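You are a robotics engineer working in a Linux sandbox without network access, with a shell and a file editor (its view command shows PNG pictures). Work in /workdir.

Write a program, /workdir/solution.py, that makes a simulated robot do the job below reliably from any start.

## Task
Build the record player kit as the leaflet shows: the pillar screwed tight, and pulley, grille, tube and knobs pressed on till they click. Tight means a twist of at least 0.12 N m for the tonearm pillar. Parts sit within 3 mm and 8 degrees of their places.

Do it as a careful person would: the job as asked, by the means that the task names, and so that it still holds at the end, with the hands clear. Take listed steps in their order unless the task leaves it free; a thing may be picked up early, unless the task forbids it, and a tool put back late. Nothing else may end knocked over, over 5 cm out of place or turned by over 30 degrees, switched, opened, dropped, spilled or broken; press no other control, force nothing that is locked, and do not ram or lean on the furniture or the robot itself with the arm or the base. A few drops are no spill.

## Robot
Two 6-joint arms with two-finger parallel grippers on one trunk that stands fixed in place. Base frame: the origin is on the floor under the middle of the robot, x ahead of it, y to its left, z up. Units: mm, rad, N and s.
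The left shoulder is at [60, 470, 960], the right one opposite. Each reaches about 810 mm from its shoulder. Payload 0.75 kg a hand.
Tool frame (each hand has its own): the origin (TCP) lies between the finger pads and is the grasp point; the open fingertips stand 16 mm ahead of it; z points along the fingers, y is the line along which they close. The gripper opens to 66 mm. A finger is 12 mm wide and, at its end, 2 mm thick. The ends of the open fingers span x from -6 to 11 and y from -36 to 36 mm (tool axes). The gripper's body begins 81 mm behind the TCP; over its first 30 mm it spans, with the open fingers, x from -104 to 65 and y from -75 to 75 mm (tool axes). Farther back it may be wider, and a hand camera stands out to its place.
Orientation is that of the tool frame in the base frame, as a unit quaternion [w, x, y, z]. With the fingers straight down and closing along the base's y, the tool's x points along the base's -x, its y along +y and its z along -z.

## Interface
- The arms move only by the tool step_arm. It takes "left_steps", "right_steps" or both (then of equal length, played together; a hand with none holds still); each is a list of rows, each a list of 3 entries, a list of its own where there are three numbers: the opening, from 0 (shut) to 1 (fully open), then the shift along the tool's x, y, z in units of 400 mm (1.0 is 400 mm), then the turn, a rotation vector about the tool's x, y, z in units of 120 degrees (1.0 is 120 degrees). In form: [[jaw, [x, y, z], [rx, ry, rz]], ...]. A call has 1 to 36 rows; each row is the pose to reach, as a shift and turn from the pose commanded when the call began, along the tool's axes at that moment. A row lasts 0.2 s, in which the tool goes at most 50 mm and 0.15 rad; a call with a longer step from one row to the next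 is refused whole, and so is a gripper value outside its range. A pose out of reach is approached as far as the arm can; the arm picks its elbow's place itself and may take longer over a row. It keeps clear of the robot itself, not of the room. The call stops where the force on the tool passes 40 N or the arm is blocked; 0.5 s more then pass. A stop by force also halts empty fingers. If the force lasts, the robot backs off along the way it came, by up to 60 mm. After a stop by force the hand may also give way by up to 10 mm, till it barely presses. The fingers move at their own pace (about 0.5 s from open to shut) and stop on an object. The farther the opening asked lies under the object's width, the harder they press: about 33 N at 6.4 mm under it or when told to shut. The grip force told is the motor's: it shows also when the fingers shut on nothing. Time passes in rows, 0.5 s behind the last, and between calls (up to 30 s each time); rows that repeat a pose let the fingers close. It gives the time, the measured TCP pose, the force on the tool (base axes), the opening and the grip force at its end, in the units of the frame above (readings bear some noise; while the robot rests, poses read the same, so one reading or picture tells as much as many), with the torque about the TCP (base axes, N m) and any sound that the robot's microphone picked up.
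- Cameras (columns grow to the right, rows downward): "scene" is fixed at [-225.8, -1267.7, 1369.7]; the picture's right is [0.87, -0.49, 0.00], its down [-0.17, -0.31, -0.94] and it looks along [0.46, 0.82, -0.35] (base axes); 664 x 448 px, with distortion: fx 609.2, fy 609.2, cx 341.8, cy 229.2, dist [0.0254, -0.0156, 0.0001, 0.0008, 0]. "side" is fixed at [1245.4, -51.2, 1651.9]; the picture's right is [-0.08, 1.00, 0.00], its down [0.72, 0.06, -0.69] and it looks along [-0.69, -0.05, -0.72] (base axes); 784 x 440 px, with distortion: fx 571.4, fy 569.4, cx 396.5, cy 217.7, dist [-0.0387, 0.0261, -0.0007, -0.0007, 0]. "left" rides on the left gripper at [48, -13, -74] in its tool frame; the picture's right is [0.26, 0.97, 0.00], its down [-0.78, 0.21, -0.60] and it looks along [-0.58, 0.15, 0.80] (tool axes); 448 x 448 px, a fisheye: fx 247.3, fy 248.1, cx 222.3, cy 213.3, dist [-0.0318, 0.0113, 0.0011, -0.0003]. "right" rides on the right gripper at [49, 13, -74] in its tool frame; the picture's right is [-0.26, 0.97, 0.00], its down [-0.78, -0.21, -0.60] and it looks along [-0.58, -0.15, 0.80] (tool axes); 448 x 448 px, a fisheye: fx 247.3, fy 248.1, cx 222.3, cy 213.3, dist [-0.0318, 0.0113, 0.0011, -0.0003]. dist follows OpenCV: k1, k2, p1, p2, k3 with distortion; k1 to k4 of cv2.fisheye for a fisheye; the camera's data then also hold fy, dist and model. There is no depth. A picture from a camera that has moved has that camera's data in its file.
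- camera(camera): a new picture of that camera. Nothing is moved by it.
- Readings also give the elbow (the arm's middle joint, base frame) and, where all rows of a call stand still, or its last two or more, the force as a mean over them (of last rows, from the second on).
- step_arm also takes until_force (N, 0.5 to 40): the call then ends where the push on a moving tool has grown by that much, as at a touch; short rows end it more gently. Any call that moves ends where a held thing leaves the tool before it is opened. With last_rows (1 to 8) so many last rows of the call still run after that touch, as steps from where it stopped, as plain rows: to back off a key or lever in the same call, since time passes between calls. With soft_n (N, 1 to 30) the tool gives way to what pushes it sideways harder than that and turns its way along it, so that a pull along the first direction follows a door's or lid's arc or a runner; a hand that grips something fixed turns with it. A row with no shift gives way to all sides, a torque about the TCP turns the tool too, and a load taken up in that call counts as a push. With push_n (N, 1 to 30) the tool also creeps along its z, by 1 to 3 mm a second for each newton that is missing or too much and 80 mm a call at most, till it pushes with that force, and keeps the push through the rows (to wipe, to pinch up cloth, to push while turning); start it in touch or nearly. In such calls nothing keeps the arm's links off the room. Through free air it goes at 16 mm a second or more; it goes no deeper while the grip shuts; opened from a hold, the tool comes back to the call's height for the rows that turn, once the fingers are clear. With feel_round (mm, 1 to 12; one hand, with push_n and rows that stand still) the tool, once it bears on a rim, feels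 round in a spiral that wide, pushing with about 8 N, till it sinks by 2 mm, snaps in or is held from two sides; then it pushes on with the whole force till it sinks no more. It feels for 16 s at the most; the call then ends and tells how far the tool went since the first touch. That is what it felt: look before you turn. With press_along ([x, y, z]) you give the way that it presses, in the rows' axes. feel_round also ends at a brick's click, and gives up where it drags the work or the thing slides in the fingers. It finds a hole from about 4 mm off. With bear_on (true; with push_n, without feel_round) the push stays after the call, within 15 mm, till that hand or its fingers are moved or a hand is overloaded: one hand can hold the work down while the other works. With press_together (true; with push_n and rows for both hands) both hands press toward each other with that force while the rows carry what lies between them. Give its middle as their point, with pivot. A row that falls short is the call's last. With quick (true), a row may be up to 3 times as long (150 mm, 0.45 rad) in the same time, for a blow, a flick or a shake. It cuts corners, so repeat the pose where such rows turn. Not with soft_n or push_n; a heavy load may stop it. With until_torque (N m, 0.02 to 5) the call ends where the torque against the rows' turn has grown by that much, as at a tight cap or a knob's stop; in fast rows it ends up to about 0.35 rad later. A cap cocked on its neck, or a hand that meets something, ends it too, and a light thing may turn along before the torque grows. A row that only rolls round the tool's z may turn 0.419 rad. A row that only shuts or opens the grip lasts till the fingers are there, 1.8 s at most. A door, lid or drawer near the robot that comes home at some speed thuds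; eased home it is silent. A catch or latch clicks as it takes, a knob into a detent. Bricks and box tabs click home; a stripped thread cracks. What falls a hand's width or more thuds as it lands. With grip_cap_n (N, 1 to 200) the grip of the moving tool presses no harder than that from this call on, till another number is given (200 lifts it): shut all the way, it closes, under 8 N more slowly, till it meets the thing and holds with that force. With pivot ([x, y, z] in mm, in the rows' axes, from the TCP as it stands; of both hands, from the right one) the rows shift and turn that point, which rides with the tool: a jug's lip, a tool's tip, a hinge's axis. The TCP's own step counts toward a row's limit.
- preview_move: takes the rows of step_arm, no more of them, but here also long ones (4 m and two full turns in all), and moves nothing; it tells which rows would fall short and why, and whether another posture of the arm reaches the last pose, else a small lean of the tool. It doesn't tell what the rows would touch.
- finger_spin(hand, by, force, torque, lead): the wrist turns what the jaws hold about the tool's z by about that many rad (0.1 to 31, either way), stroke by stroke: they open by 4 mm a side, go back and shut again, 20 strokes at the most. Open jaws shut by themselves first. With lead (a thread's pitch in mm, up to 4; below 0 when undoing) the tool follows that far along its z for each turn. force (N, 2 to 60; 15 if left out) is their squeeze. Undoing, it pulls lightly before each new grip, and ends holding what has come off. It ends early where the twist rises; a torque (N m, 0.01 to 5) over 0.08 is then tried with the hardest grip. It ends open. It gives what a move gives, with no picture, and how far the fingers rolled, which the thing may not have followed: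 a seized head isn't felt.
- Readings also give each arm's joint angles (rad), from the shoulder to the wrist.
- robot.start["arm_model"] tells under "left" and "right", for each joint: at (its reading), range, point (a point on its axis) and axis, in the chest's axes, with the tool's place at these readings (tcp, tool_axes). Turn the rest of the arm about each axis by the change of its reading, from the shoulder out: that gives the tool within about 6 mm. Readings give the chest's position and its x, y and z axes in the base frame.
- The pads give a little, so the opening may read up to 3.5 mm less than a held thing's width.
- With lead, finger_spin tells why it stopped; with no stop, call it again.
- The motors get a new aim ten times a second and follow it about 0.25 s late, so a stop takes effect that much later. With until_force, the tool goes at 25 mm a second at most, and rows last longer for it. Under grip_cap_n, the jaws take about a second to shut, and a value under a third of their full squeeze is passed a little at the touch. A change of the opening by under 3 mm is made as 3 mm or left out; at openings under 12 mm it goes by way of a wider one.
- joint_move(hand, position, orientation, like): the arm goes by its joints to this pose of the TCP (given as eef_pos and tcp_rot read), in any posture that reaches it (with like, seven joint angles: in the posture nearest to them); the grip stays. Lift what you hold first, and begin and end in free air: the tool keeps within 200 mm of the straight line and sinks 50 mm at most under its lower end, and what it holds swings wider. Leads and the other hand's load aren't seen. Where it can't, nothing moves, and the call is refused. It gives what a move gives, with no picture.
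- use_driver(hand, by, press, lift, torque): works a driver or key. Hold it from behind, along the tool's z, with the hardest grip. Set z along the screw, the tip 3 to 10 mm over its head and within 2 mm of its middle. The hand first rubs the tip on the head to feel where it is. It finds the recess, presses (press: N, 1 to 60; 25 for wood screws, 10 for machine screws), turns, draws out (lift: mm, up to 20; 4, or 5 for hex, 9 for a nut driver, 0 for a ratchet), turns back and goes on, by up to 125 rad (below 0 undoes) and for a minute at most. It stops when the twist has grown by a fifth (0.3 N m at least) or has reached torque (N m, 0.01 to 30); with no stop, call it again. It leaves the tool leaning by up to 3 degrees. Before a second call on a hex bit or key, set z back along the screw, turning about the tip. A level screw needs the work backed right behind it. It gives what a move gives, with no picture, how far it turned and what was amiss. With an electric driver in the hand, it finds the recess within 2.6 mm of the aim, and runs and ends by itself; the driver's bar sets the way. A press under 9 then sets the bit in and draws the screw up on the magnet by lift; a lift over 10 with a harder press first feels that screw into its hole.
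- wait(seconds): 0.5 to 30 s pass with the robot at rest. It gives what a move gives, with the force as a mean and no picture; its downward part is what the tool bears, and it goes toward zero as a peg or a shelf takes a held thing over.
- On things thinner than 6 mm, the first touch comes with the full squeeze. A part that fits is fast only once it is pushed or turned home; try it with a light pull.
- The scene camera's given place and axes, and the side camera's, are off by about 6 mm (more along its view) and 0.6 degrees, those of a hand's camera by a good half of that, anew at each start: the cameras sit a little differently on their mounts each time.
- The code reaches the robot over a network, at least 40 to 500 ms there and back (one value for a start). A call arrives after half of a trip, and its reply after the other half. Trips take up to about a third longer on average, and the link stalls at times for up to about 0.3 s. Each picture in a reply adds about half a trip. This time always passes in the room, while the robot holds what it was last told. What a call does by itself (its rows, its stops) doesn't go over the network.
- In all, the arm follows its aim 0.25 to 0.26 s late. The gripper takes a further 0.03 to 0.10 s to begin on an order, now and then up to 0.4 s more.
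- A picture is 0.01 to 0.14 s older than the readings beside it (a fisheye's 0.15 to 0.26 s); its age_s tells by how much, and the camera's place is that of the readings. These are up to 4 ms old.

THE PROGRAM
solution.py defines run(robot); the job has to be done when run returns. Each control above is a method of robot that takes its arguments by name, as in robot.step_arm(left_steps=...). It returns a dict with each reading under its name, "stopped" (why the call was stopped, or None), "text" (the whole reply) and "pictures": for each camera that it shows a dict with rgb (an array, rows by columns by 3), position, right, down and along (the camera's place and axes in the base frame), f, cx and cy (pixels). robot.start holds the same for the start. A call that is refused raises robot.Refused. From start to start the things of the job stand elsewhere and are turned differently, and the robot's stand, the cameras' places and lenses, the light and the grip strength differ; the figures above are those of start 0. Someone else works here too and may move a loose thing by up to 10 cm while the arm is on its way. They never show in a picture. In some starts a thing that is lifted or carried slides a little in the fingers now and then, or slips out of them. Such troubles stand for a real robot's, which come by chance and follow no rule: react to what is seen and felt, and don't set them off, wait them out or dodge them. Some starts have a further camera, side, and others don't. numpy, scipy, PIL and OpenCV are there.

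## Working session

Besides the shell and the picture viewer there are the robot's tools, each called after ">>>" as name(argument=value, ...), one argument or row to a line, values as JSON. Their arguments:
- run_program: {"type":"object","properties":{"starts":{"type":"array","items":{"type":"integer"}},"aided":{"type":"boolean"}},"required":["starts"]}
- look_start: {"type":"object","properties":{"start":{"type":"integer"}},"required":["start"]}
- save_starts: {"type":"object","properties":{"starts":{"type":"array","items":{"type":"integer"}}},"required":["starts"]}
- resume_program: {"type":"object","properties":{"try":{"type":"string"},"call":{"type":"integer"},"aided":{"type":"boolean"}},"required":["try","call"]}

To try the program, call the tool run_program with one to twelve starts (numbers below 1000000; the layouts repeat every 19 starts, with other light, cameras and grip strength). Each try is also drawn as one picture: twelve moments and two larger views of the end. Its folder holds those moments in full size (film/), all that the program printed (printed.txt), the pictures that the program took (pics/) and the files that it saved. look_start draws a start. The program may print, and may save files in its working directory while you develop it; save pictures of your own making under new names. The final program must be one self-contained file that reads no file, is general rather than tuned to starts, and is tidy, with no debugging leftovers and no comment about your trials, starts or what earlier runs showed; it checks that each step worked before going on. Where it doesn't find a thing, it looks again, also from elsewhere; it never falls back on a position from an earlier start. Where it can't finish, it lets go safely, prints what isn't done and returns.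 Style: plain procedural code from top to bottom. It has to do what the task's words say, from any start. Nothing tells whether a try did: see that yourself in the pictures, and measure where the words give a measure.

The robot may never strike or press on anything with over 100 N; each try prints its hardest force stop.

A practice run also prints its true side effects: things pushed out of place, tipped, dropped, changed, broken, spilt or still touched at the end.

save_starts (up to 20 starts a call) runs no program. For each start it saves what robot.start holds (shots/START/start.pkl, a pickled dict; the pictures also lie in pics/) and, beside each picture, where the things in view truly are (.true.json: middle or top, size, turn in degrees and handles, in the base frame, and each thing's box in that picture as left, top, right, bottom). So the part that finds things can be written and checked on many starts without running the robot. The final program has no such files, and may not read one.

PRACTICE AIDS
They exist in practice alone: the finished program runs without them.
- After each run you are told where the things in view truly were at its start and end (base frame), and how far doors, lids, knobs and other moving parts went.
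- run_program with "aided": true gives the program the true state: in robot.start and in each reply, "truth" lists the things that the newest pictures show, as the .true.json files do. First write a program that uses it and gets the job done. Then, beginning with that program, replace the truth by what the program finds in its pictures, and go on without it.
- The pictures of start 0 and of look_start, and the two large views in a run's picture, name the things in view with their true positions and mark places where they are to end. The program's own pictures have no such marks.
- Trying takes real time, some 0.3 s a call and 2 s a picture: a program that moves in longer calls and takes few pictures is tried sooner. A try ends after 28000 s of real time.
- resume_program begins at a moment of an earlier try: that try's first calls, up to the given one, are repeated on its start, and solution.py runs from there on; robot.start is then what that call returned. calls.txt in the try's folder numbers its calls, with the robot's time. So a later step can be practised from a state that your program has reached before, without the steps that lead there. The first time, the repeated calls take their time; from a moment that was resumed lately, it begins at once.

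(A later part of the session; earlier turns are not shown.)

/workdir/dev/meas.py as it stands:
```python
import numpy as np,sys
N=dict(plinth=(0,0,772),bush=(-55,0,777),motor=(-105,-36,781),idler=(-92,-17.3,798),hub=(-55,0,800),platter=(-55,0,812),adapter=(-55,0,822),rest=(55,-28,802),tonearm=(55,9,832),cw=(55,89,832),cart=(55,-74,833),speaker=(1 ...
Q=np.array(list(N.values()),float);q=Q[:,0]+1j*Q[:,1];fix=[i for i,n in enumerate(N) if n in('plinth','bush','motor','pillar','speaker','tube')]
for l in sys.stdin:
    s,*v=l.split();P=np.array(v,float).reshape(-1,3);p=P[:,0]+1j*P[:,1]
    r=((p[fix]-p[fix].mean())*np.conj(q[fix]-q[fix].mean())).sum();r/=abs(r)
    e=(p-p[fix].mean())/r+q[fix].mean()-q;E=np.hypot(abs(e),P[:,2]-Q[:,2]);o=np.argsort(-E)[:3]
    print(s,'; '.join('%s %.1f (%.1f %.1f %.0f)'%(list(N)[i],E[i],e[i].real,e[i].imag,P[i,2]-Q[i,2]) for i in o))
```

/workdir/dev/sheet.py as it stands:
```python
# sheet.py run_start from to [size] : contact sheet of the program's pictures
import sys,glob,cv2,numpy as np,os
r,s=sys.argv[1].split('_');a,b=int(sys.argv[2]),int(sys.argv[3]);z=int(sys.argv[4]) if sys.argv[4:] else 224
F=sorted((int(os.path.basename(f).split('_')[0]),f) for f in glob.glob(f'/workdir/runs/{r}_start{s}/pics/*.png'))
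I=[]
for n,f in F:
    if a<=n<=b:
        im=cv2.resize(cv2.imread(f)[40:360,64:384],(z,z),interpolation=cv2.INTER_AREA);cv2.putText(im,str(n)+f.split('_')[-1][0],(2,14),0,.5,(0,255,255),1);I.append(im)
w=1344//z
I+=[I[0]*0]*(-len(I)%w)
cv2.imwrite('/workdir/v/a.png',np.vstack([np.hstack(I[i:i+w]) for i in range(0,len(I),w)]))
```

>>> run_program(
  starts=[22805,24705,22817,22804,22813,22806,22809,22802,22808,22814,22816,22818],
)

```text
start 22805: the program ran to its end; ended at 2561 s after 1897 calls; force stops 1, the hardest at 43 N; side effects: none; picture: runs/060_start22805/film.png
truly, at the start (base frame, mm): player plinth middle [550.0, 70.0, 772.0], turned -90.0 degrees; brass bearing bush middle [460.0, 518.0, 752.0], turned -168.0 degrees; small motor middle [502.0, 236.0, 762.0], turned -7.0 degrees; rubber idler wheel middle [535.0, -300.0, 751.0], turned -173.0 degrees; drive hub middle [470.0, 341.0, 770.0], turned -14.0 degrees; turntable platter middle [600.0, 380.0, 765.0], turned 0.0 degrees; singles adapter middle [410.0, -137.0, 751.0], turned 149.0 degrees; forked arm rest middle [590.0, -210.0, 782.0], turned -90.0 degrees; tonearm middle [547.0, -145.0, 764.0], turned -90.0 degrees; counterweight middle [547.0, -257.0, 758.0], turned -144.0 degrees; pickup cartridge middle [630.0, -226.0, 758.0], turned -53.0 degrees; small speaker middle [665.0, -333.0, 758.0], turned -90.0 degrees; motor pulley middle [719.0, -236.0, 747.0], turned -138.0 degrees; tonearm pillar middle [678.0, -232.0, 757.0], turned 24.0 degrees; speaker grille middle [590.0, -333.0, 753.0], turned -90.0 degrees; amplifier tube middle [682.0, -167.0, 757.0], turned 141.0 degrees
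truly, at the end (base frame, mm): player plinth middle [292.0, 41.0, 772.0], turned -91.0 degrees; brass bearing bush middle [293.0, 97.0, 777.0], turned -133.0 degrees; small motor middle [258.0, 147.0, 781.0], turned -79.0 degrees; rubber idler wheel middle [276.0, 134.0, 798.0], turned 167.0 degrees; drive hub middle [293.0, 96.0, 800.0], turned 50.0 degrees; turntable platter middle [293.0, 96.0, 812.0], turned 27.0 degrees; singles adapter middle [293.0, 96.0, 822.0], turned -76.0 degrees; forked arm rest middle [263.0, -13.0, 802.0], turned -92.0 degrees; tonearm middle [300.0, -13.0, 832.0], turned -92.0 degrees; counterweight middle [381.0, -16.0, 832.0], turned 88.0 degrees; pickup cartridge middle [217.0, -11.0, 833.0], turned -90.0 degrees; small speaker middle [362.0, -72.0, 778.0], turned 11.0 degrees; motor pulley middle [258.0, 147.0, 797.0], turned -54.0 degrees; tonearm pillar middle [353.0, -15.0, 804.0], turned -75.0 degrees; speaker grille middle [362.0, -72.0, 788.0], turned 3.0 degrees; amplifier tube middle [295.0, -71.0, 804.0], turned -69.0 degrees
Setback: the motor is not where it was
Setback: the knob 2 doesn't go in
The record player is built.

start 24705: the program ran to its end; ended at 2418 s after 1678 calls; force stops 0; side effects: none; picture: runs/060_start24705/film.png
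truly, at the start (base frame, mm): player plinth middle [550.0, 70.0, 772.0], turned -90.0 degrees; brass bearing bush middle [459.0, 518.0, 752.0], turned -168.0 degrees; small motor middle [502.0, 236.0, 762.0], turned -7.0 degrees; rubber idler wheel middle [535.0, -300.0, 751.0], turned -173.0 degrees; drive hub middle [470.0, 341.0, 770.0], turned -14.0 degrees; turntable platter middle [600.0, 380.0, 765.0], turned 0.0 degrees; singles adapter middle [410.0, -137.0, 751.0], turned 149.0 degrees; forked arm rest middle [590.0, -210.0, 782.0], turned -90.0 degrees; tonearm middle [547.0, -145.0, 764.0], turned -90.0 degrees; counterweight middle [547.0, -257.0, 758.0], turned -143.0 degrees; pickup cartridge middle [630.0, -226.0, 758.0], turned -53.0 degrees; small speaker middle [665.0, -333.0, 758.0], turned -90.0 degrees; motor pulley middle [719.0, -236.0, 747.0], turned -138.0 degrees; tonearm pillar middle [678.0, -231.0, 757.0], turned 24.0 degrees; speaker grille middle [590.0, -333.0, 753.0], turned -90.0 degrees; amplifier tube middle [682.0, -167.0, 757.0], turned 141.0 degrees
truly, at the end (base frame, mm): player plinth middle [295.0, 44.0, 772.0], turned -91.0 degrees; brass bearing bush middle [296.0, 99.0, 777.0], turned -134.0 degrees; small motor middle [261.0, 150.0, 781.0], turned -81.0 degrees; rubber idler wheel middle [279.0, 136.0, 798.0], turned 173.0 degrees; drive hub middle [296.0, 100.0, 800.0], turned -79.0 degrees; turntable platter middle [296.0, 100.0, 812.0], turned -106.0 degrees; singles adapter middle [296.0, 100.0, 822.0], turned 137.0 degrees; forked arm rest middle [266.0, -11.0, 802.0], turned -91.0 degrees; tonearm middle [304.0, -12.0, 832.0], turned -91.0 degrees; counterweight middle [384.0, -13.0, 832.0], turned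 89.0 degrees; pickup cartridge middle [221.0, -10.0, 833.0], turned -92.0 degrees; small speaker middle [365.0, -70.0, 778.0], turned 22.0 degrees; motor pulley middle [261.0, 150.0, 797.0], turned -44.0 degrees; tonearm pillar middle [356.0, -12.0, 804.0], turned -74.0 degrees; speaker grille middle [365.0, -70.0, 788.0], turned 59.0 degrees; amplifier tube middle [298.0, -68.0, 804.0], turned -64.0 degrees
Setback: the motor is not where it was
Setback: the platter is not held as it should be
Setback: the grille is not where it was
The record player is built.

start 22817: the program ran to its end; ended at 3261 s after 1906 calls; force stops 0; side effects: none; picture: runs/060_start22817/film.png
truly, at the start (base frame, mm): player plinth middle [550.0, -30.0, 772.0], turned -90.0 degrees; brass bearing bush middle [404.0, 379.0, 759.0], turned -4.0 degrees; small motor middle [638.0, 137.0, 761.0], turned -13.0 degrees; rubber idler wheel middle [515.0, -433.0, 751.0], turned -90.0 degrees; drive hub middle [432.0, 324.0, 770.0], turned -160.0 degrees; turntable platter middle [591.0, 282.0, 765.0], turned 3.0 degrees; singles adapter middle [406.0, -468.0, 750.0], turned -165.0 degrees; forked arm rest middle [590.0, -310.0, 782.0], turned -90.0 degrees; tonearm middle [560.0, -248.0, 757.0], turned -110.0 degrees; counterweight middle [515.0, -309.0, 758.0], turned -90.0 degrees; pickup cartridge middle [715.0, -310.0, 750.0], turned 151.0 degrees; small speaker middle [665.0, -433.0, 758.0], turned -90.0 degrees; motor pulley middle [692.0, -228.0, 753.0], turned 95.0 degrees; tonearm pillar middle [550.0, -352.0, 758.0], turned 141.0 degrees; speaker grille middle [590.0, -433.0, 753.0], turned -90.0 degrees; amplifier tube middle [670.0, -335.0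, 757.0], turned 47.0 degrees
truly, at the end (base frame, mm): player plinth middle [320.0, -25.0, 772.0], turned -82.0 degrees; brass bearing bush middle [311.0, 30.0, 777.0], turned -40.0 degrees; small motor middle [269.0, 73.0, 781.0], turned 162.0 degrees; rubber idler wheel middle [290.0, 64.0, 798.0], turned 18.0 degrees; drive hub middle [312.0, 30.0, 800.0], turned -93.0 degrees; turntable platter middle [312.0, 30.0, 812.0], turned 37.0 degrees; singles adapter middle [312.0, 29.0, 822.0], turned -174.0 degrees; forked arm rest middle [300.0, -83.0, 802.0], turned -81.0 degrees; tonearm middle [337.0, -78.0, 832.0], turned -81.0 degrees; counterweight middle [416.0, -66.0, 832.0], turned 99.0 degrees; pickup cartridge middle [254.0, -91.0, 833.0], turned 101.0 degrees; small speaker middle [407.0, -126.0, 778.0], turned 17.0 degrees; motor pulley middle [269.0, 73.0, 797.0], turned -149.0 degrees; tonearm pillar middle [389.0, -70.0, 804.0], turned -69.0 degrees; speaker grille middle [407.0, -125.0, 788.0], turned 26.0 degrees; amplifier tube middle [341.0, -135.0, 804.0], turned -109.0 degrees
Setback: the motor is not where it was
Setback: the pulley is not where it was
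Setback: the fingers missed the tube
Setback: the knob 2 is upside down
The record player is built.

start 22804: the program ran to its end; ended at 2690 s after 1811 calls; force stops 0; side effects: none; picture: runs/060_start22804/film.png
truly, at the start (base frame, mm): player plinth middle [482.0, 3.0, 772.0], turned -170.0 degrees; brass bearing bush middle [442.0, 506.0, 753.0], turned -71.0 degrees; small motor middle [480.0, 176.0, 755.0], turned -7.0 degrees; rubber idler wheel middle [515.0, -383.0, 751.0], turned -90.0 degrees; drive hub middle [370.0, 351.0, 765.0], turned -109.0 degrees; turntable platter middle [600.0, 330.0, 765.0], turned 0.0 degrees; singles adapter middle [444.0, -404.0, 751.0], turned -160.0 degrees; forked arm rest middle [590.0, -260.0, 782.0], turned -90.0 degrees; tonearm middle [547.0, -195.0, 764.0], turned -90.0 degrees; counterweight middle [550.0, -256.0, 758.0], turned -177.0 degrees; pickup cartridge middle [535.0, -319.0, 758.0], turned 159.0 degrees; small speaker middle [665.0, -383.0, 758.0], turned -90.0 degrees; motor pulley middle [564.0, -156.0, 747.0], turned 104.0 degrees; tonearm pillar middle [582.0, -353.0, 770.0], turned 9.0 degrees; speaker grille middle [590.0, -383.0, 753.0], turned -90.0 degrees; amplifier tube middle [760.0, -392.0, 751.0], turned -41.0 degrees
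truly, at the end (base frame, mm): player plinth middle [339.0, -25.0, 772.0], turned -170.0 degrees; brass bearing bush middle [393.0, -16.0, 777.0], turned -123.0 degrees; rubber idler wheel middle [426.0, 9.0, 798.0], turned 15.0 degrees; drive hub middle [393.0, -16.0, 800.0], turned 30.0 degrees; turntable platter middle [393.0, -17.0, 812.0], turned 71.0 degrees; singles adapter middle [392.0, -17.0, 822.0], turned -152.0 degrees; forked arm rest middle [280.0, -7.0, 802.0], turned -170.0 degrees; tonearm middle [286.0, -44.0, 832.0], turned -170.0 degrees; counterweight middle [300.0, -124.0, 832.0], turned -170.0 degrees; pickup cartridge middle [272.0, 38.0, 834.0], turned 9.0 degrees; small speaker middle [241.0, -116.0, 778.0], turned -107.0 degrees; motor pulley middle [436.0, 29.0, 797.0], turned 69.0 degrees; tonearm pillar middle [296.0, -96.0, 804.0], turned -106.0 degrees; speaker grille middle [242.0, -116.0, 788.0], turned -63.0 degrees; amplifier tube middle [229.0, -51.0, 804.0], turned 103.0 degrees; ribbed knob middle [216.0, -7.0, 793.0], turned 77.0 degrees
The record player is built.

start 22813: the program ran to its end; ended at 2680 s after 1772 calls; force stops 0; side effects: none; picture: runs/060_start22813/film.png
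truly, at the start (base frame, mm): player plinth middle [551.0, -21.0, 772.0], turned -91.0 degrees; brass bearing bush middle [458.0, 223.0, 763.0], turned 174.0 degrees; small motor middle [472.0, 320.0, 766.0], turned 93.0 degrees; rubber idler wheel middle [508.0, -307.0, 754.0], turned 53.0 degrees; drive hub middle [409.0, 335.0, 776.0], turned 88.0 degrees; turntable platter middle [598.0, 299.0, 765.0], turned -4.0 degrees; singles adapter middle [504.0, -374.0, 751.0], turned -132.0 degrees; forked arm rest middle [590.0, -310.0, 782.0], turned -90.0 degrees; tonearm middle [547.0, -245.0, 764.0], turned -90.0 degrees; counterweight middle [569.0, -183.0, 749.0], turned -6.0 degrees; pickup cartridge middle [740.0, -318.0, 748.0], turned -29.0 degrees; small speaker middle [717.0, -438.0, 755.0], turned -46.0 degrees; motor pulley middle [631.0, -339.0, 753.0], turned 99.0 degrees; tonearm pillar middle [625.0, -288.0, 757.0], turned 143.0 degrees; speaker grille middle [614.0, -414.0, 753.0], turned 148.0 degrees; amplifier tube middle [744.0, -375.0, 751.0], turned 179.0 degrees
truly, at the end (base frame, mm): player plinth middle [303.0, -42.0, 772.0], turned -88.0 degrees; brass bearing bush middle [301.0, 13.0, 777.0], turned 121.0 degrees; small motor middle [264.0, 62.0, 781.0], turned 57.0 degrees; rubber idler wheel middle [283.0, 49.0, 798.0], turned 139.0 degrees; drive hub middle [302.0, 13.0, 800.0], turned 51.0 degrees; turntable platter middle [302.0, 13.0, 812.0], turned 31.0 degrees; singles adapter middle [302.0, 13.0, 822.0], turned -119.0 degrees; forked arm rest middle [277.0, -98.0, 802.0], turned -87.0 degrees; tonearm middle [314.0, -97.0, 832.0], turned -88.0 degrees; counterweight middle [396.0, -94.0, 832.0], turned -88.0 degrees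; pickup cartridge middle [231.0, -100.0, 833.0], turned 93.0 degrees; small speaker middle [379.0, -152.0, 778.0], turned 103.0 degrees; motor pulley middle [264.0, 62.0, 797.0], turned -132.0 degrees; tonearm pillar middle [367.0, -95.0, 804.0], turned 32.0 degrees; speaker grille middle [379.0, -152.0, 788.0], turned -88.0 degrees; amplifier tube middle [312.0, -154.0, 804.0], turned -49.0 degrees
The record player is built.

start 22806: the program ran to its end; ended at 2788 s after 1845 calls; force stops 1, the hardest at 40 N; side effects: none; picture: runs/060_start22806/film.png
truly, at the start (base frame, mm): player plinth middle [479.0, -19.0, 772.0], turned 167.0 degrees; brass bearing bush middle [470.0, 212.0, 759.0], turned -88.0 degrees; small motor middle [413.0, 131.0, 755.0], turned -136.0 degrees; rubber idler wheel middle [515.0, -433.0, 751.0], turned -90.0 degrees; drive hub middle [462.0, 326.0, 770.0], turned 166.0 degrees; turntable platter middle [600.0, 280.0, 765.0], turned 0.0 degrees; singles adapter middle [412.0, -236.0, 751.0], turned 78.0 degrees; forked arm rest middle [590.0, -310.0, 782.0], turned -90.0 degrees; tonearm middle [547.0, -245.0, 764.0], turned -90.0 degrees; counterweight middle [650.0, -337.0, 758.0], turned 140.0 degrees; pickup cartridge middle [541.0, -364.0, 758.0], turned -115.0 degrees; small speaker middle [674.0, -406.0, 758.0], turned 21.0 degrees; motor pulley middle [714.0, -333.0, 747.0], turned 89.0 degrees; tonearm pillar middle [636.0, -295.0, 757.0], turned -79.0 degrees; speaker grille middle [590.0, -433.0, 753.0], turned -90.0 degrees; amplifier tube middle [743.0, -289.0, 751.0], turned 168.0 degrees
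truly, at the end (base frame, mm): player plinth middle [366.0, -26.0, 772.0], turned 165.0 degrees; brass bearing bush middle [419.0, -40.0, 777.0], turned -20.0 degrees; rubber idler wheel middle [460.0, -32.0, 798.0], turned -45.0 degrees; drive hub middle [419.0, -40.0, 800.0], turned 83.0 degrees; turntable platter middle [419.0, -40.0, 812.0], turned 16.0 degrees; singles adapter middle [420.0, -40.0, 822.0], turned -177.0 degrees; forked arm rest middle [320.0, 15.0, 802.0], turned 166.0 degrees; tonearm middle [311.0, -21.0, 832.0], turned 165.0 degrees; counterweight middle [290.0, -99.0, 832.0], turned 165.0 degrees; pickup cartridge middle [332.0, 59.0, 833.0], turned -14.0 degrees; small speaker middle [240.0, -67.0, 778.0], turned -51.0 degrees; motor pulley middle [477.0, -18.0, 797.0], turned -161.0 degrees; tonearm pillar middle [297.0, -72.0, 804.0], turned -70.0 degrees; speaker grille middle [240.0, -67.0, 788.0], turned -67.0 degrees; amplifier tube middle [257.0, -2.0, 804.0], turned 113.0 degrees; ribbed knob middle [263.0, 43.0, 793.0], turned 180.0 degrees
Setback: the cartridge is not where it was
The record player is built.

start 22809: the program ran to its end; ended at 3567 s after 2229 calls; force stops 0; side effects: none; picture: runs/060_start22809/film.png
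truly, at the start (base frame, mm): player plinth middle [531.0, 69.0, 772.0], turned 79.0 degrees; brass bearing bush middle [460.0, 477.0, 759.0], turned 145.0 degrees; small motor middle [407.0, 334.0, 766.0], turned -122.0 degrees; rubber idler wheel middle [515.0, -333.0, 751.0], turned -90.0 degrees; drive hub middle [436.0, 401.0, 777.0], turned -87.0 degrees; turntable platter middle [595.0, 409.0, 765.0], turned 3.0 degrees; singles adapter middle [423.0, -332.0, 751.0], turned -1.0 degrees; forked arm rest middle [590.0, -210.0, 782.0], turned -90.0 degrees; tonearm middle [547.0, -145.0, 764.0], turned -90.0 degrees; counterweight middle [693.0, -136.0, 758.0], turned -15.0 degrees; pickup cartridge middle [590.0, -270.0, 760.0], turned -90.0 degrees; small speaker middle [693.0, -325.0, 758.0], turned 1.0 degrees; motor pulley middle [554.0, -258.0, 753.0], turned -18.0 degrees; tonearm pillar middle [720.0, -186.0, 752.0], turned -38.0 degrees; speaker grille middle [577.0, -324.0, 753.0], turned 8.0 degrees; amplifier tube middle [756.0, -258.0, 751.0], turned -171.0 degrees
truly, at the end (base frame, mm): player plinth middle [343.0, 74.0, 772.0], turned 71.0 degrees; brass bearing bush middle [325.0, 22.0, 777.0], turned 86.0 degrees; small motor middle [343.0, -37.0, 781.0], turned -130.0 degrees; rubber idler wheel middle [329.0, -18.0, 798.0], turned 43.0 degrees; drive hub middle [325.0, 23.0, 800.0], turned -132.0 degrees; turntable platter middle [325.0, 23.0, 812.0], turned -144.0 degrees; singles adapter middle [325.0, 23.0, 822.0], turned 140.0 degrees; forked arm rest middle [388.0, 117.0, 802.0], turned -109.0 degrees; tonearm middle [353.0, 129.0, 832.0], turned 71.0 degrees; counterweight middle [276.0, 155.0, 832.0], turned -109.0 degrees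; pickup cartridge middle [431.0, 103.0, 833.0], turned -111.0 degrees; small speaker middle [312.0, 203.0, 778.0], turned -96.0 degrees; motor pulley middle [343.0, -37.0, 797.0], turned 88.0 degrees; tonearm pillar middle [303.0, 146.0, 804.0], turned 88.0 degrees; speaker grille middle [312.0, 203.0, 788.0], turned 4.0 degrees; amplifier tube middle [375.0, 181.0, 804.0], turned 118.0 degrees
Setback: the motor is not held as it should be
Setback: the fingers missed the rest
Setback: the pillar is not held as it should be
Setback: the fingers missed the tonearm
Setback: the tonearm is not held as it should be
The record player is built.

start 22802: the program ran to its end; ended at 2855 s after 1847 calls; force stops 0; side effects: none; picture: runs/060_start22802/film.png
truly, at the start (base frame, mm): player plinth middle [546.0, 12.0, 772.0], turned 3.0 degrees; brass bearing bush middle [477.0, 347.0, 759.0], turned -25.0 degrees; small motor middle [476.0, 216.0, 766.0], turned 113.0 degrees; rubber idler wheel middle [515.0, -433.0, 751.0], turned -90.0 degrees; drive hub middle [489.0, 291.0, 770.0], turned -36.0 degrees; turntable platter middle [611.0, 276.0, 765.0], turned 1.0 degrees; singles adapter middle [440.0, -433.0, 751.0], turned -90.0 degrees; forked arm rest middle [590.0, -310.0, 782.0], turned -90.0 degrees; tonearm middle [547.0, -245.0, 764.0], turned -90.0 degrees; counterweight middle [678.0, -169.0, 752.0], turned 128.0 degrees; pickup cartridge middle [540.0, -376.0, 758.0], turned -85.0 degrees; small speaker middle [724.0, -432.0, 751.0], turned -73.0 degrees; motor pulley middle [680.0, -227.0, 753.0], turned 7.0 degrees; tonearm pillar middle [556.0, -158.0, 751.0], turned -72.0 degrees; speaker grille middle [590.0, -433.0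, 753.0], turned -90.0 degrees; amplifier tube middle [628.0, -367.0, 757.0], turned -37.0 degrees
truly, at the end (base frame, mm): player plinth middle [349.0, -28.0, 772.0], turned 3.0 degrees; brass bearing bush middle [294.0, -31.0, 777.0], turned -45.0 degrees; small motor middle [245.0, -69.0, 781.0], turned 100.0 degrees; rubber idler wheel middle [258.0, -50.0, 798.0], turned -60.0 degrees; drive hub middle [294.0, -31.0, 800.0], turned -174.0 degrees; turntable platter middle [294.0, -32.0, 812.0], turned 17.0 degrees; singles adapter middle [294.0, -32.0, 822.0], turned 35.0 degrees; forked arm rest middle [406.0, -54.0, 802.0], turned -177.0 degrees; tonearm middle [404.0, -17.0, 832.0], turned 3.0 degrees; counterweight middle [400.0, 64.0, 832.0], turned -177.0 degrees; pickup cartridge middle [409.0, -100.0, 833.0], turned -177.0 degrees; small speaker middle [458.0, 49.0, 778.0], turned 11.0 degrees; motor pulley middle [245.0, -69.0, 797.0], turned -2.0 degrees; tonearm pillar middle [401.0, 36.0, 804.0], turned 5.0 degrees; speaker grille middle [458.0, 49.0, 788.0], turned -29.0 degrees; amplifier tube middle [461.0, -18.0, 804.0], turned -132.0 degrees
Setback: the plinth is not where it was
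Setback: the pillar is not where it was
Setback: the cartridge is not held as it should be
Setback: the tube is not where it was
Setback: the speaker is not held as it should be
The record player is built.

start 22808: the program ran to its end; ended at 2350 s after 1696 calls; force stops 0; side effects: none; picture: runs/060_start22808/film.png
truly, at the start (base frame, mm): player plinth middle [550.0, 120.0, 772.0], turned -90.0 degrees; brass bearing bush middle [524.0, 535.0, 759.0], turned -157.0 degrees; small motor middle [364.0, 504.0, 755.0], turned -111.0 degrees; rubber idler wheel middle [507.0, -263.0, 751.0], turned -118.0 degrees; drive hub middle [462.0, 445.0, 770.0], turned 126.0 degrees; turntable platter middle [602.0, 413.0, 765.0], turned 0.0 degrees; singles adapter middle [440.0, -283.0, 751.0], turned -90.0 degrees; forked arm rest middle [590.0, -160.0, 782.0], turned -90.0 degrees; tonearm middle [522.0, -77.0, 755.0], turned -106.0 degrees; counterweight middle [546.0, -135.0, 758.0], turned 53.0 degrees; pickup cartridge middle [590.0, -220.0, 760.0], turned -90.0 degrees; small speaker middle [722.0, -235.0, 751.0], turned 73.0 degrees; motor pulley middle [533.0, -205.0, 753.0], turned 32.0 degrees; tonearm pillar middle [687.0, -119.0, 757.0], turned 36.0 degrees; speaker grille middle [590.0, -283.0, 753.0], turned -90.0 degrees; amplifier tube middle [672.0, -57.0, 754.0], turned 74.0 degrees
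truly, at the end (base frame, mm): player plinth middle [292.0, 94.0, 772.0], turned -91.0 degrees; brass bearing bush middle [293.0, 150.0, 777.0], turned 153.0 degrees; small motor middle [258.0, 200.0, 781.0], turned -78.0 degrees; rubber idler wheel middle [277.0, 187.0, 798.0], turned -158.0 degrees; drive hub middle [293.0, 150.0, 800.0], turned 176.0 degrees; turntable platter middle [294.0, 150.0, 812.0], turned 42.0 degrees; singles adapter middle [294.0, 150.0, 822.0], turned 145.0 degrees; forked arm rest middle [263.0, 40.0, 802.0], turned -91.0 degrees; tonearm middle [300.0, 40.0, 832.0], turned -92.0 degrees; counterweight middle [381.0, 37.0, 832.0], turned 88.0 degrees; pickup cartridge middle [217.0, 41.0, 834.0], turned -92.0 degrees; small speaker middle [362.0, -19.0, 778.0], turned -153.0 degrees; motor pulley middle [258.0, 200.0, 797.0], turned -21.0 degrees; tonearm pillar middle [353.0, 38.0, 804.0], turned -27.0 degrees; speaker grille middle [362.0, -19.0, 788.0], turned 12.0 degrees; amplifier tube middle [295.0, -18.0, 804.0], turned 54.0 degrees
Setback: the tube couldn't be taken as it lay
The record player is built.

start 22814: the program ran to its end; ended at 2113 s after 1583 calls; force stops 1, the hardest at 43 N; side effects: none; picture: runs/060_start22814/film.png
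truly, at the start (base frame, mm): player plinth middle [550.0, -30.0, 772.0], turned -90.0 degrees; brass bearing bush middle [387.0, 363.0, 752.0], turned 116.0 degrees; small motor middle [495.0, 137.0, 761.0], turned -105.0 degrees; rubber idler wheel middle [508.0, -407.0, 751.0], turned -84.0 degrees; drive hub middle [372.0, 214.0, 764.0], turned 112.0 degrees; turntable platter middle [600.0, 280.0, 765.0], turned 0.0 degrees; singles adapter middle [443.0, -420.0, 751.0], turned 90.0 degrees; forked arm rest middle [590.0, -310.0, 782.0], turned -90.0 degrees; tonearm middle [547.0, -245.0, 764.0], turned -90.0 degrees; counterweight middle [632.0, -323.0, 758.0], turned -99.0 degrees; pickup cartridge middle [620.0, -195.0, 751.0], turned 69.0 degrees; small speaker middle [665.0, -433.0, 758.0], turned -90.0 degrees; motor pulley middle [545.0, -205.0, 747.0], turned -76.0 degrees; tonearm pillar middle [715.0, -384.0, 755.0], turned -50.0 degrees; speaker grille middle [590.0, -433.0, 753.0], turned -90.0 degrees; amplifier tube middle [521.0, -268.0, 756.0], turned 120.0 degrees
truly, at the end (base frame, mm): player plinth middle [292.0, -44.0, 772.0], turned -89.0 degrees; brass bearing bush middle [291.0, 11.0, 777.0], turned 40.0 degrees; small motor middle [255.0, 61.0, 781.0], turned -138.0 degrees; rubber idler wheel middle [274.0, 48.0, 798.0], turned 94.0 degrees; drive hub middle [291.0, 11.0, 800.0], turned 75.0 degrees; turntable platter middle [292.0, 11.0, 812.0], turned 29.0 degrees; singles adapter middle [292.0, 11.0, 822.0], turned 123.0 degrees; forked arm rest middle [264.0, -99.0, 802.0], turned -90.0 degrees; tonearm middle [302.0, -98.0, 832.0], turned -90.0 degrees; counterweight middle [383.0, -98.0, 832.0], turned 90.0 degrees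; pickup cartridge middle [219.0, -98.0, 833.0], turned 90.0 degrees; small speaker middle [366.0, -155.0, 778.0], turned 11.0 degrees; motor pulley middle [255.0, 61.0, 797.0], turned -51.0 degrees; tonearm pillar middle [354.0, -99.0, 804.0], turned -105.0 degrees; speaker grille middle [365.0, -156.0, 788.0], turned 25.0 degrees; amplifier tube middle [298.0, -156.0, 804.0], turned 86.0 degrees
Setback: the motor is not where it was
The record player is built.

start 22816: the program ran to its end; ended at 2214 s after 1728 calls; force stops 0; side effects: none; picture: runs/060_start22816/film.png
truly, at the start (base frame, mm): player plinth middle [550.0, 20.0, 772.0], turned -90.0 degrees; brass bearing bush middle [409.0, 432.0, 759.0], turned -11.0 degrees; small motor middle [410.0, 179.0, 755.0], turned 13.0 degrees; rubber idler wheel middle [521.0, -357.0, 751.0], turned 85.0 degrees; drive hub middle [473.0, 302.0, 770.0], turned 91.0 degrees; turntable platter middle [595.0, 323.0, 765.0], turned -3.0 degrees; singles adapter middle [465.0, -373.0, 751.0], turned -29.0 degrees; forked arm rest middle [590.0, -260.0, 782.0], turned -90.0 degrees; tonearm middle [547.0, -195.0, 764.0], turned -90.0 degrees; counterweight middle [695.0, -148.0, 752.0], turned -158.0 degrees; pickup cartridge middle [552.0, -249.0, 758.0], turned -11.0 degrees; small speaker middle [665.0, -383.0, 758.0], turned -90.0 degrees; motor pulley middle [626.0, -149.0, 747.0], turned 178.0 degrees; tonearm pillar middle [677.0, -237.0, 757.0], turned -74.0 degrees; speaker grille middle [590.0, -383.0, 753.0], turned -90.0 degrees; amplifier tube middle [678.0, -284.0, 757.0], turned 180.0 degrees
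truly, at the end (base frame, mm): player plinth middle [290.0, -5.0, 772.0], turned -91.0 degrees; brass bearing bush middle [291.0, 51.0, 777.0], turned -58.0 degrees; small motor middle [256.0, 100.0, 781.0], turned -71.0 degrees; rubber idler wheel middle [274.0, 88.0, 798.0], turned 68.0 degrees; drive hub middle [291.0, 51.0, 800.0], turned 72.0 degrees; turntable platter middle [291.0, 50.0, 812.0], turned 29.0 degrees; singles adapter middle [291.0, 50.0, 822.0], turned 26.0 degrees; forked arm rest middle [261.0, -59.0, 802.0], turned -91.0 degrees; tonearm middle [298.0, -60.0, 832.0], turned -91.0 degrees; counterweight middle [379.0, -61.0, 832.0], turned -91.0 degrees; pickup cartridge middle [215.0, -59.0, 834.0], turned -92.0 degrees; small speaker middle [360.0, -118.0, 778.0], turned -5.0 degrees; tonearm pillar middle [351.0, -61.0, 804.0], turned -71.0 degrees; speaker grille middle [360.0, -118.0, 788.0], turned -23.0 degrees; amplifier tube middle [293.0, -117.0, 804.0], turned -104.0 degrees; ribbed knob middle [204.0, -121.0, 793.0], turned -6.0 degrees
Setback: the fingers missed the grille
The record player is built.

start 22818: the program ran to its end; ended at 2337 s after 1759 calls; force stops 1, the hardest at 42 N; side effects: none; picture: runs/060_start22818/film.png
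truly, at the start (base frame, mm): player plinth middle [506.0, -33.0, 772.0], turned 176.0 degrees; brass bearing bush middle [693.0, 166.0, 759.0], turned 160.0 degrees; small motor middle [488.0, 169.0, 766.0], turned 123.0 degrees; rubber idler wheel middle [510.0, -407.0, 751.0], turned -174.0 degrees; drive hub middle [449.0, 287.0, 777.0], turned -91.0 degrees; turntable platter middle [609.0, 284.0, 765.0], turned -1.0 degrees; singles adapter middle [440.0, -433.0, 751.0], turned -90.0 degrees; forked arm rest middle [590.0, -310.0, 782.0], turned -90.0 degrees; tonearm middle [547.0, -245.0, 764.0], turned -90.0 degrees; counterweight middle [679.0, -241.0, 758.0], turned 114.0 degrees; pickup cartridge middle [677.0, -286.0, 758.0], turned -11.0 degrees; small speaker middle [665.0, -433.0, 758.0], turned -90.0 degrees; motor pulley middle [555.0, -333.0, 753.0], turned 177.0 degrees; tonearm pillar middle [549.0, -292.0, 757.0], turned 2.0 degrees; speaker grille middle [590.0, -433.0, 753.0], turned -90.0 degrees; amplifier tube middle [691.0, -330.0, 757.0], turned -113.0 degrees
truly, at the end (base frame, mm): player plinth middle [353.0, -12.0, 772.0], turned 169.0 degrees; brass bearing bush middle [407.0, -23.0, 777.0], turned -163.0 degrees; small motor middle [463.0, 3.0, 781.0], turned 69.0 degrees; rubber idler wheel middle [447.0, -12.0, 798.0], turned -118.0 degrees; drive hub middle [408.0, -24.0, 800.0], turned -88.0 degrees; turntable platter middle [408.0, -24.0, 812.0], turned 3.0 degrees; singles adapter middle [408.0, -24.0, 823.0], turned -58.0 degrees; forked arm rest middle [304.0, 26.0, 802.0], turned 170.0 degrees; tonearm middle [297.0, -11.0, 832.0], turned 170.0 degrees; counterweight middle [283.0, -91.0, 832.0], turned 170.0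 degrees; pickup cartridge middle [312.0, 71.0, 833.0], turned -10.0 degrees; small speaker middle [230.0, -62.0, 778.0], turned -73.0 degrees; motor pulley middle [463.0, 3.0, 797.0], turned 167.0 degrees; tonearm pillar middle [288.0, -63.0, 804.0], turned -92.0 degrees; speaker grille middle [230.0, -63.0, 788.0], turned -77.0 degrees; amplifier tube middle [242.0, 3.0, 804.0], turned 13.0 degrees
Setback: the pillar is not where it was
Setback: the knob 1 is not where it was
The record player is built.
```

```bash
cd /workdir && sed -e "s/'plinth','bush','motor','pillar'/'plinth','bush','pillar'/" -e "s/np.argsort(-E)/np.argsort(-np.nan_to_num(E))/" dev/meas.py > dev/meas2.py && python dev/meas2.py <<'E'
22805 292 41 772 293 97 777 258 147 781 276 134 798 293 96 800 293 96 812 293 96 822 263 -13 802 300 -13 832 381 -16 832 217 -11 833 362 -72 778 258 147 797 353 -15 804 362 -72 788 295 -71 804
24705 295 44 772 296 99 777 261 150 781 279 136 798 296 100 800 296 100 812 296 100 822 266 -11 802 304 -12 832 384 -13 832 221 -10 833 365 -70 778 261 150 797 356 -12 804 365 -70 788 298 -68 804
22817 320 -25 772 311 30 777 269 73 781 290 64 798 312 30 800 312 30 812 312 29 822 300 -83 802 337 -78 832 416 -66 832 254 -91 833 407 -126 778 269 73 797 389 -70 804 407 -125 788 341 -135 804
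22804 339 -25 772 393 -16 777 nan nan nan 426 9 798 393 -16 800 393 -17 812 392 -17 822 280 -7 802 286 -44 832 300 -124 832 272 38 834 241 -116 778 436 29 797 296 -96 804 242 -116 788 229 -51 804
22813 303 -42 772 301 13 777 264 62 781 283 49 798 302 13 800 302 13 812 302 13 822 277 -98 802 314 -97 832 396 -94 832 231 -100 833 379 -152 778 264 62 797 367 -95 804 379 -152 788 312 -154 804
22806 366 -26 772 419 -40 777 nan nan nan 460 -32 798 419 -40 800 419 -40 812 420 -40 822 320 15 802 311 -21 832 290 -99 832 332 59 833 240 -67 778 477 -18 797 297 -72 804 240 -67 788 257 -2 804
22809 343 74 772 325 22 777 343 -37 781 329 -18 798 325 23 800 325 23 812 325 23 822 388 117 802 353 129 832 276 155 832 431 103 833 312 203 778 343 -37 797 303 146 804 312 203 788 375 181 804
22802 349 -28 772 294 -31 777 245 -69 781 258 -50 798 294 -31 800 294 -32 812 294 -32 822 406 -54 802 404 -17 832 400 64 832 409 -100 833 458 49 778 245 -69 797 401 36 804 458 49 788 461 -18 804
22808 292 94 772 293 150 777 258 200 781 277 187 798 293 150 800 294 150 812 294 150 822 263 40 802 300 40 832 381 37 832 217 41 834 362 -19 778 258 200 797 353 38 804 362 -19 788 295 -18 804
22814 292 -44 772 291 11 777 255 61 781 274 48 798 291 11 800 292 11 812 292 11 822 264 -99 802 302 -98 832 383 -98 832 219 -98 833 366 -155 778 255 61 797 354 -99 804 365 -156 788 298 -156 804
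22816 290 -5 772 291 51 777 256 100 781 274 88 798 291 51 800 291 50 812 291 50 822 261 -59 802 298 -60 832 379 -61 832 215 -59 834 360 -118 778 nan nan nan 351 -61 804 360 -118 788 293 -117 804
22818 353 -12 772 407 -23 777 463 3 781 447 -12 798 408 -24 800 408 -24 812 408 -24 823 304 26 802 297 -11 832 283 -91 832 312 71 833 230 -62 778 463 3 797 288 -63 804 230 -63 788 242 3 804
E
cat dev/ends.py; python dev/ends.py 060; cmp solution.py runs/060_start22805/solution.py && echo "same as tested"
```

```text
22805 cart 1.3 (-1.3 -0.1 0); cw 1.2 (0.7 1.0 0); tonearm 0.9 (-0.9 -0.0 0)
24705 tonearm 1.2 (0.7 1.0 0); platter 1.1 (-1.1 -0.1 0); hub 1.1 (-1.1 -0.1 0)
22817 idler 1.0 (-0.3 1.0 0); cart 1.0 (0.8 -0.5 0); pulley 0.8 (0.8 0.2 0)
22804 adapter 1.6 (1.1 1.2 0); platter 1.3 (0.1 1.3 0); cw 1.2 (0.7 1.1 0)
22813 cw 2.1 (0.0 2.1 0); platter 0.9 (-0.2 0.9 0); hub 0.9 (-0.2 0.9 0)
22806 cw 1.1 (0.0 1.1 0); idler 0.9 (-0.2 -0.9 0); cart 0.6 (-0.2 0.6 0)
22809 cart 1.7 (1.5 0.6 0); platter 1.2 (1.1 0.4 0); hub 1.2 (1.1 0.4 0)
22802 cart 1.5 (1.5 -0.5 0); adapter 1.2 (-0.3 -1.2 0); platter 1.2 (-0.3 -1.2 0)
22808 cw 1.2 (0.7 1.0 0); adapter 1.2 (-0.7 0.9 0); platter 1.2 (-0.7 0.9 0)
22814 cart 2.2 (-2.1 0.5 0); cw 1.5 (0.0 1.5 0); tonearm 1.1 (-1.0 0.5 0)
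22816 cart 1.2 (0.7 -0.0 1); cw 1.0 (-0.3 1.0 0); motor 0.9 (0.9 0.1 0)
22818 adapter 1.9 (-1.0 1.3 1); hub 1.6 (-1.0 1.3 0); platter 1.6 (-1.0 1.3 0)
# ends.py run : close-ups of knobs and cartridge from the last pictures of each try
import sys,glob,cv2,numpy as np,os,json
I=[]
for d in sorted(glob.glob(f'/workdir/runs/{sys.argv[1]}_*')):
    F=[f for n,f in sorted((int(os.path.basename(f).split('_')[0]),f) for f in glob.glob(d+'/pics/*.png'))][-21:]
    best={}
    for f in F:
        im=cv2.imread(f);h,s,v=cv2.split(cv2.cvtColor(im,cv2.COLOR_BGR2HSV))
        for k,m,cnt in(('k',(h>6)&(h<18)&(s>140)&(v>110),2),('c',((h<5)|(h>170))&(s>130)&(v>70),1)):
            n,_,st,ce=cv2.connectedComponentsWithStats(cv2.morphologyEx(m.astype(np.uint8),cv2.MORPH_OPEN,np.ones((7,7))))
            o=[i for i in np.argsort(-st[:,4]) if i and 150<st[i,4]<3500 and st[i,4]>.5*st[i,2]*st[i,3] and 50<ce[i,0]<400 and 40<ce[i,1]<300][:cnt]
            if len(o)==cnt and np.ptp(ce[o],axis=0).max()<110 and st[o[-1],4]>best.get(k,(0,))[0]: best[k]=(st[o[-1],4],cv2.getRectSubPix(im,(150,150) if cnt==2 else (90,90),tuple(ce[o].mean(0))))
    for k in 'kc':
        im=cv2.resize(best[k][1],(200,200),interpolation=cv2.INTER_CUBIC) if k in best else np.zeros((200,200,3),np.uint8)
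        cv2.putText(im,d[-5:],(2,14),0,.5,(0,255,255),1);I.append(im)
I+=[I[0]*0]*(-len(I)%8)
cv2.imwrite('/workdir/v/a.png',np.vstack([np.hstack(I[i:i+8]) for i in range(0,len(I),8)]))
same as tested
```

View /workdir/runs/060_start22805/film.png

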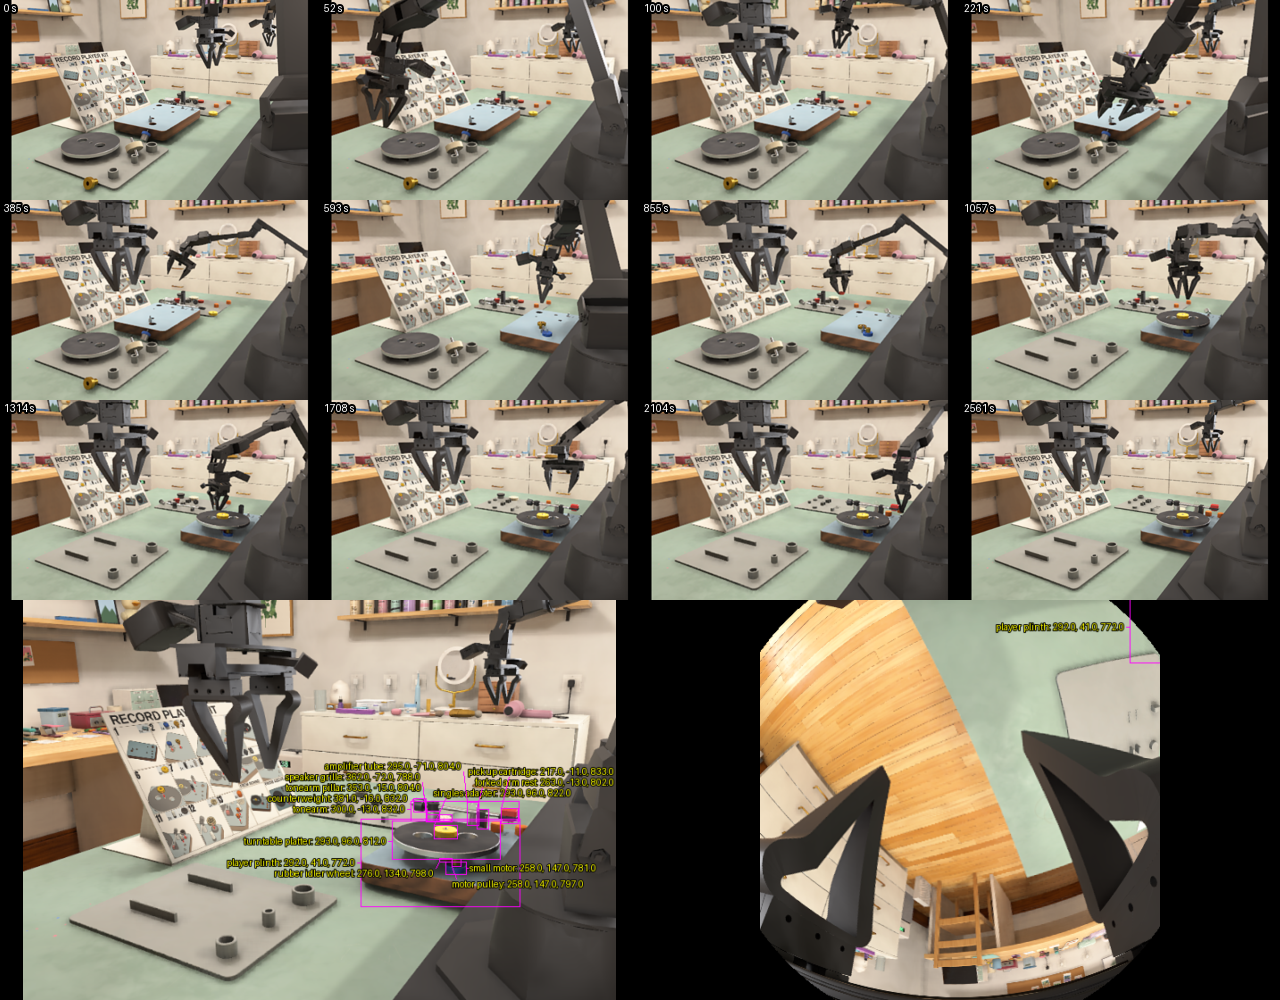

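View /workdir/v/a.png

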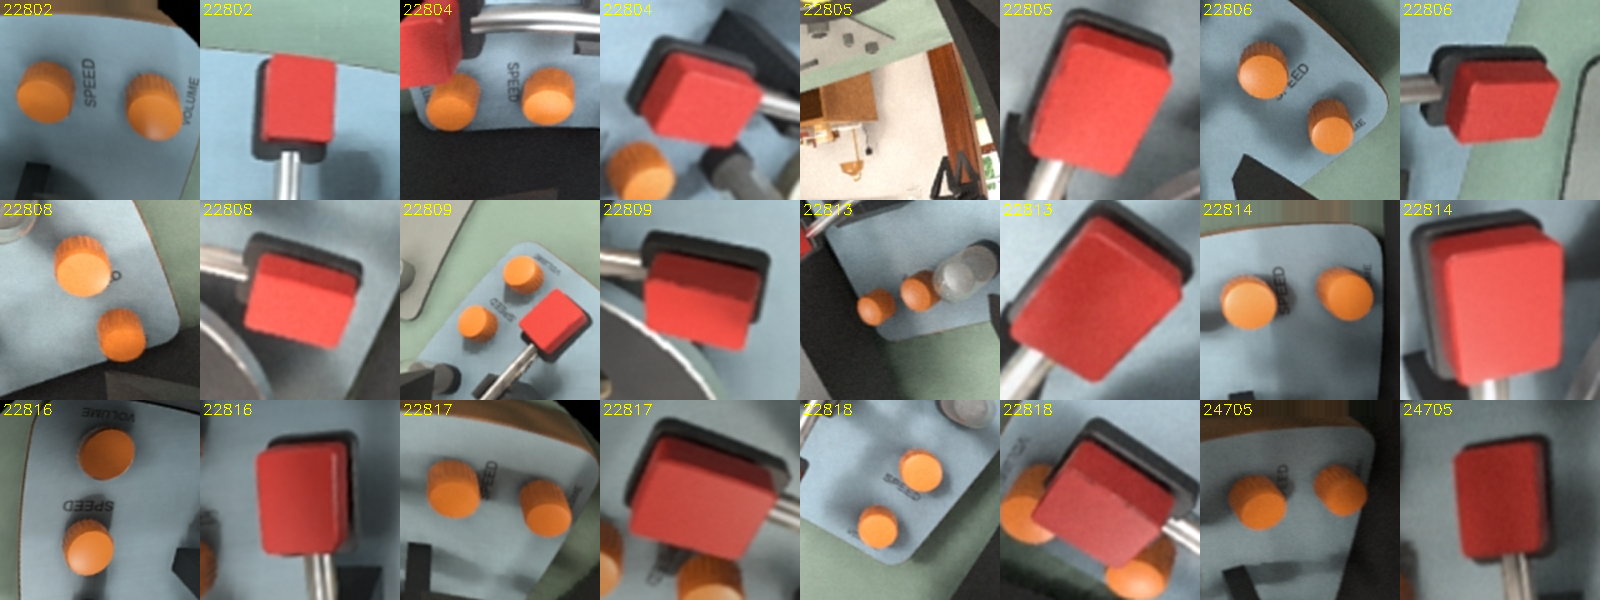

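```bash
cd /workdir && ns=$(ls runs/060_start22805/pics | grep png | cut -d_ -f1 | sort -n | tail -24); python dev/sheet.py 060_22805 $(echo "$ns" | head -1) 99999 224
```

```text
(no output)
```

View /workdir/v/a.png

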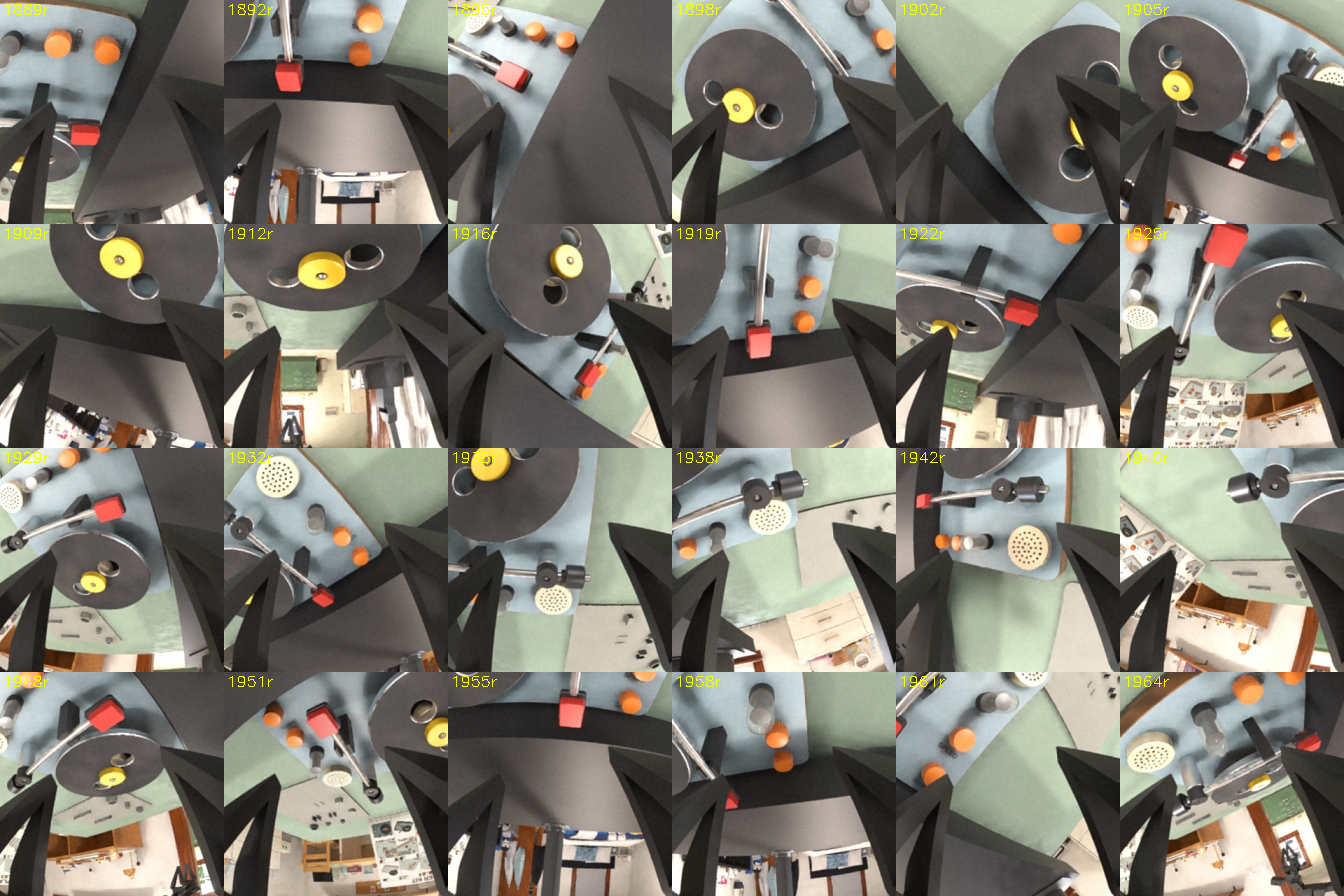

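```bash
cd /workdir && cmp solution.py runs/060_start22805/solution.py && echo "same as tested"
```

```text
same as tested
```

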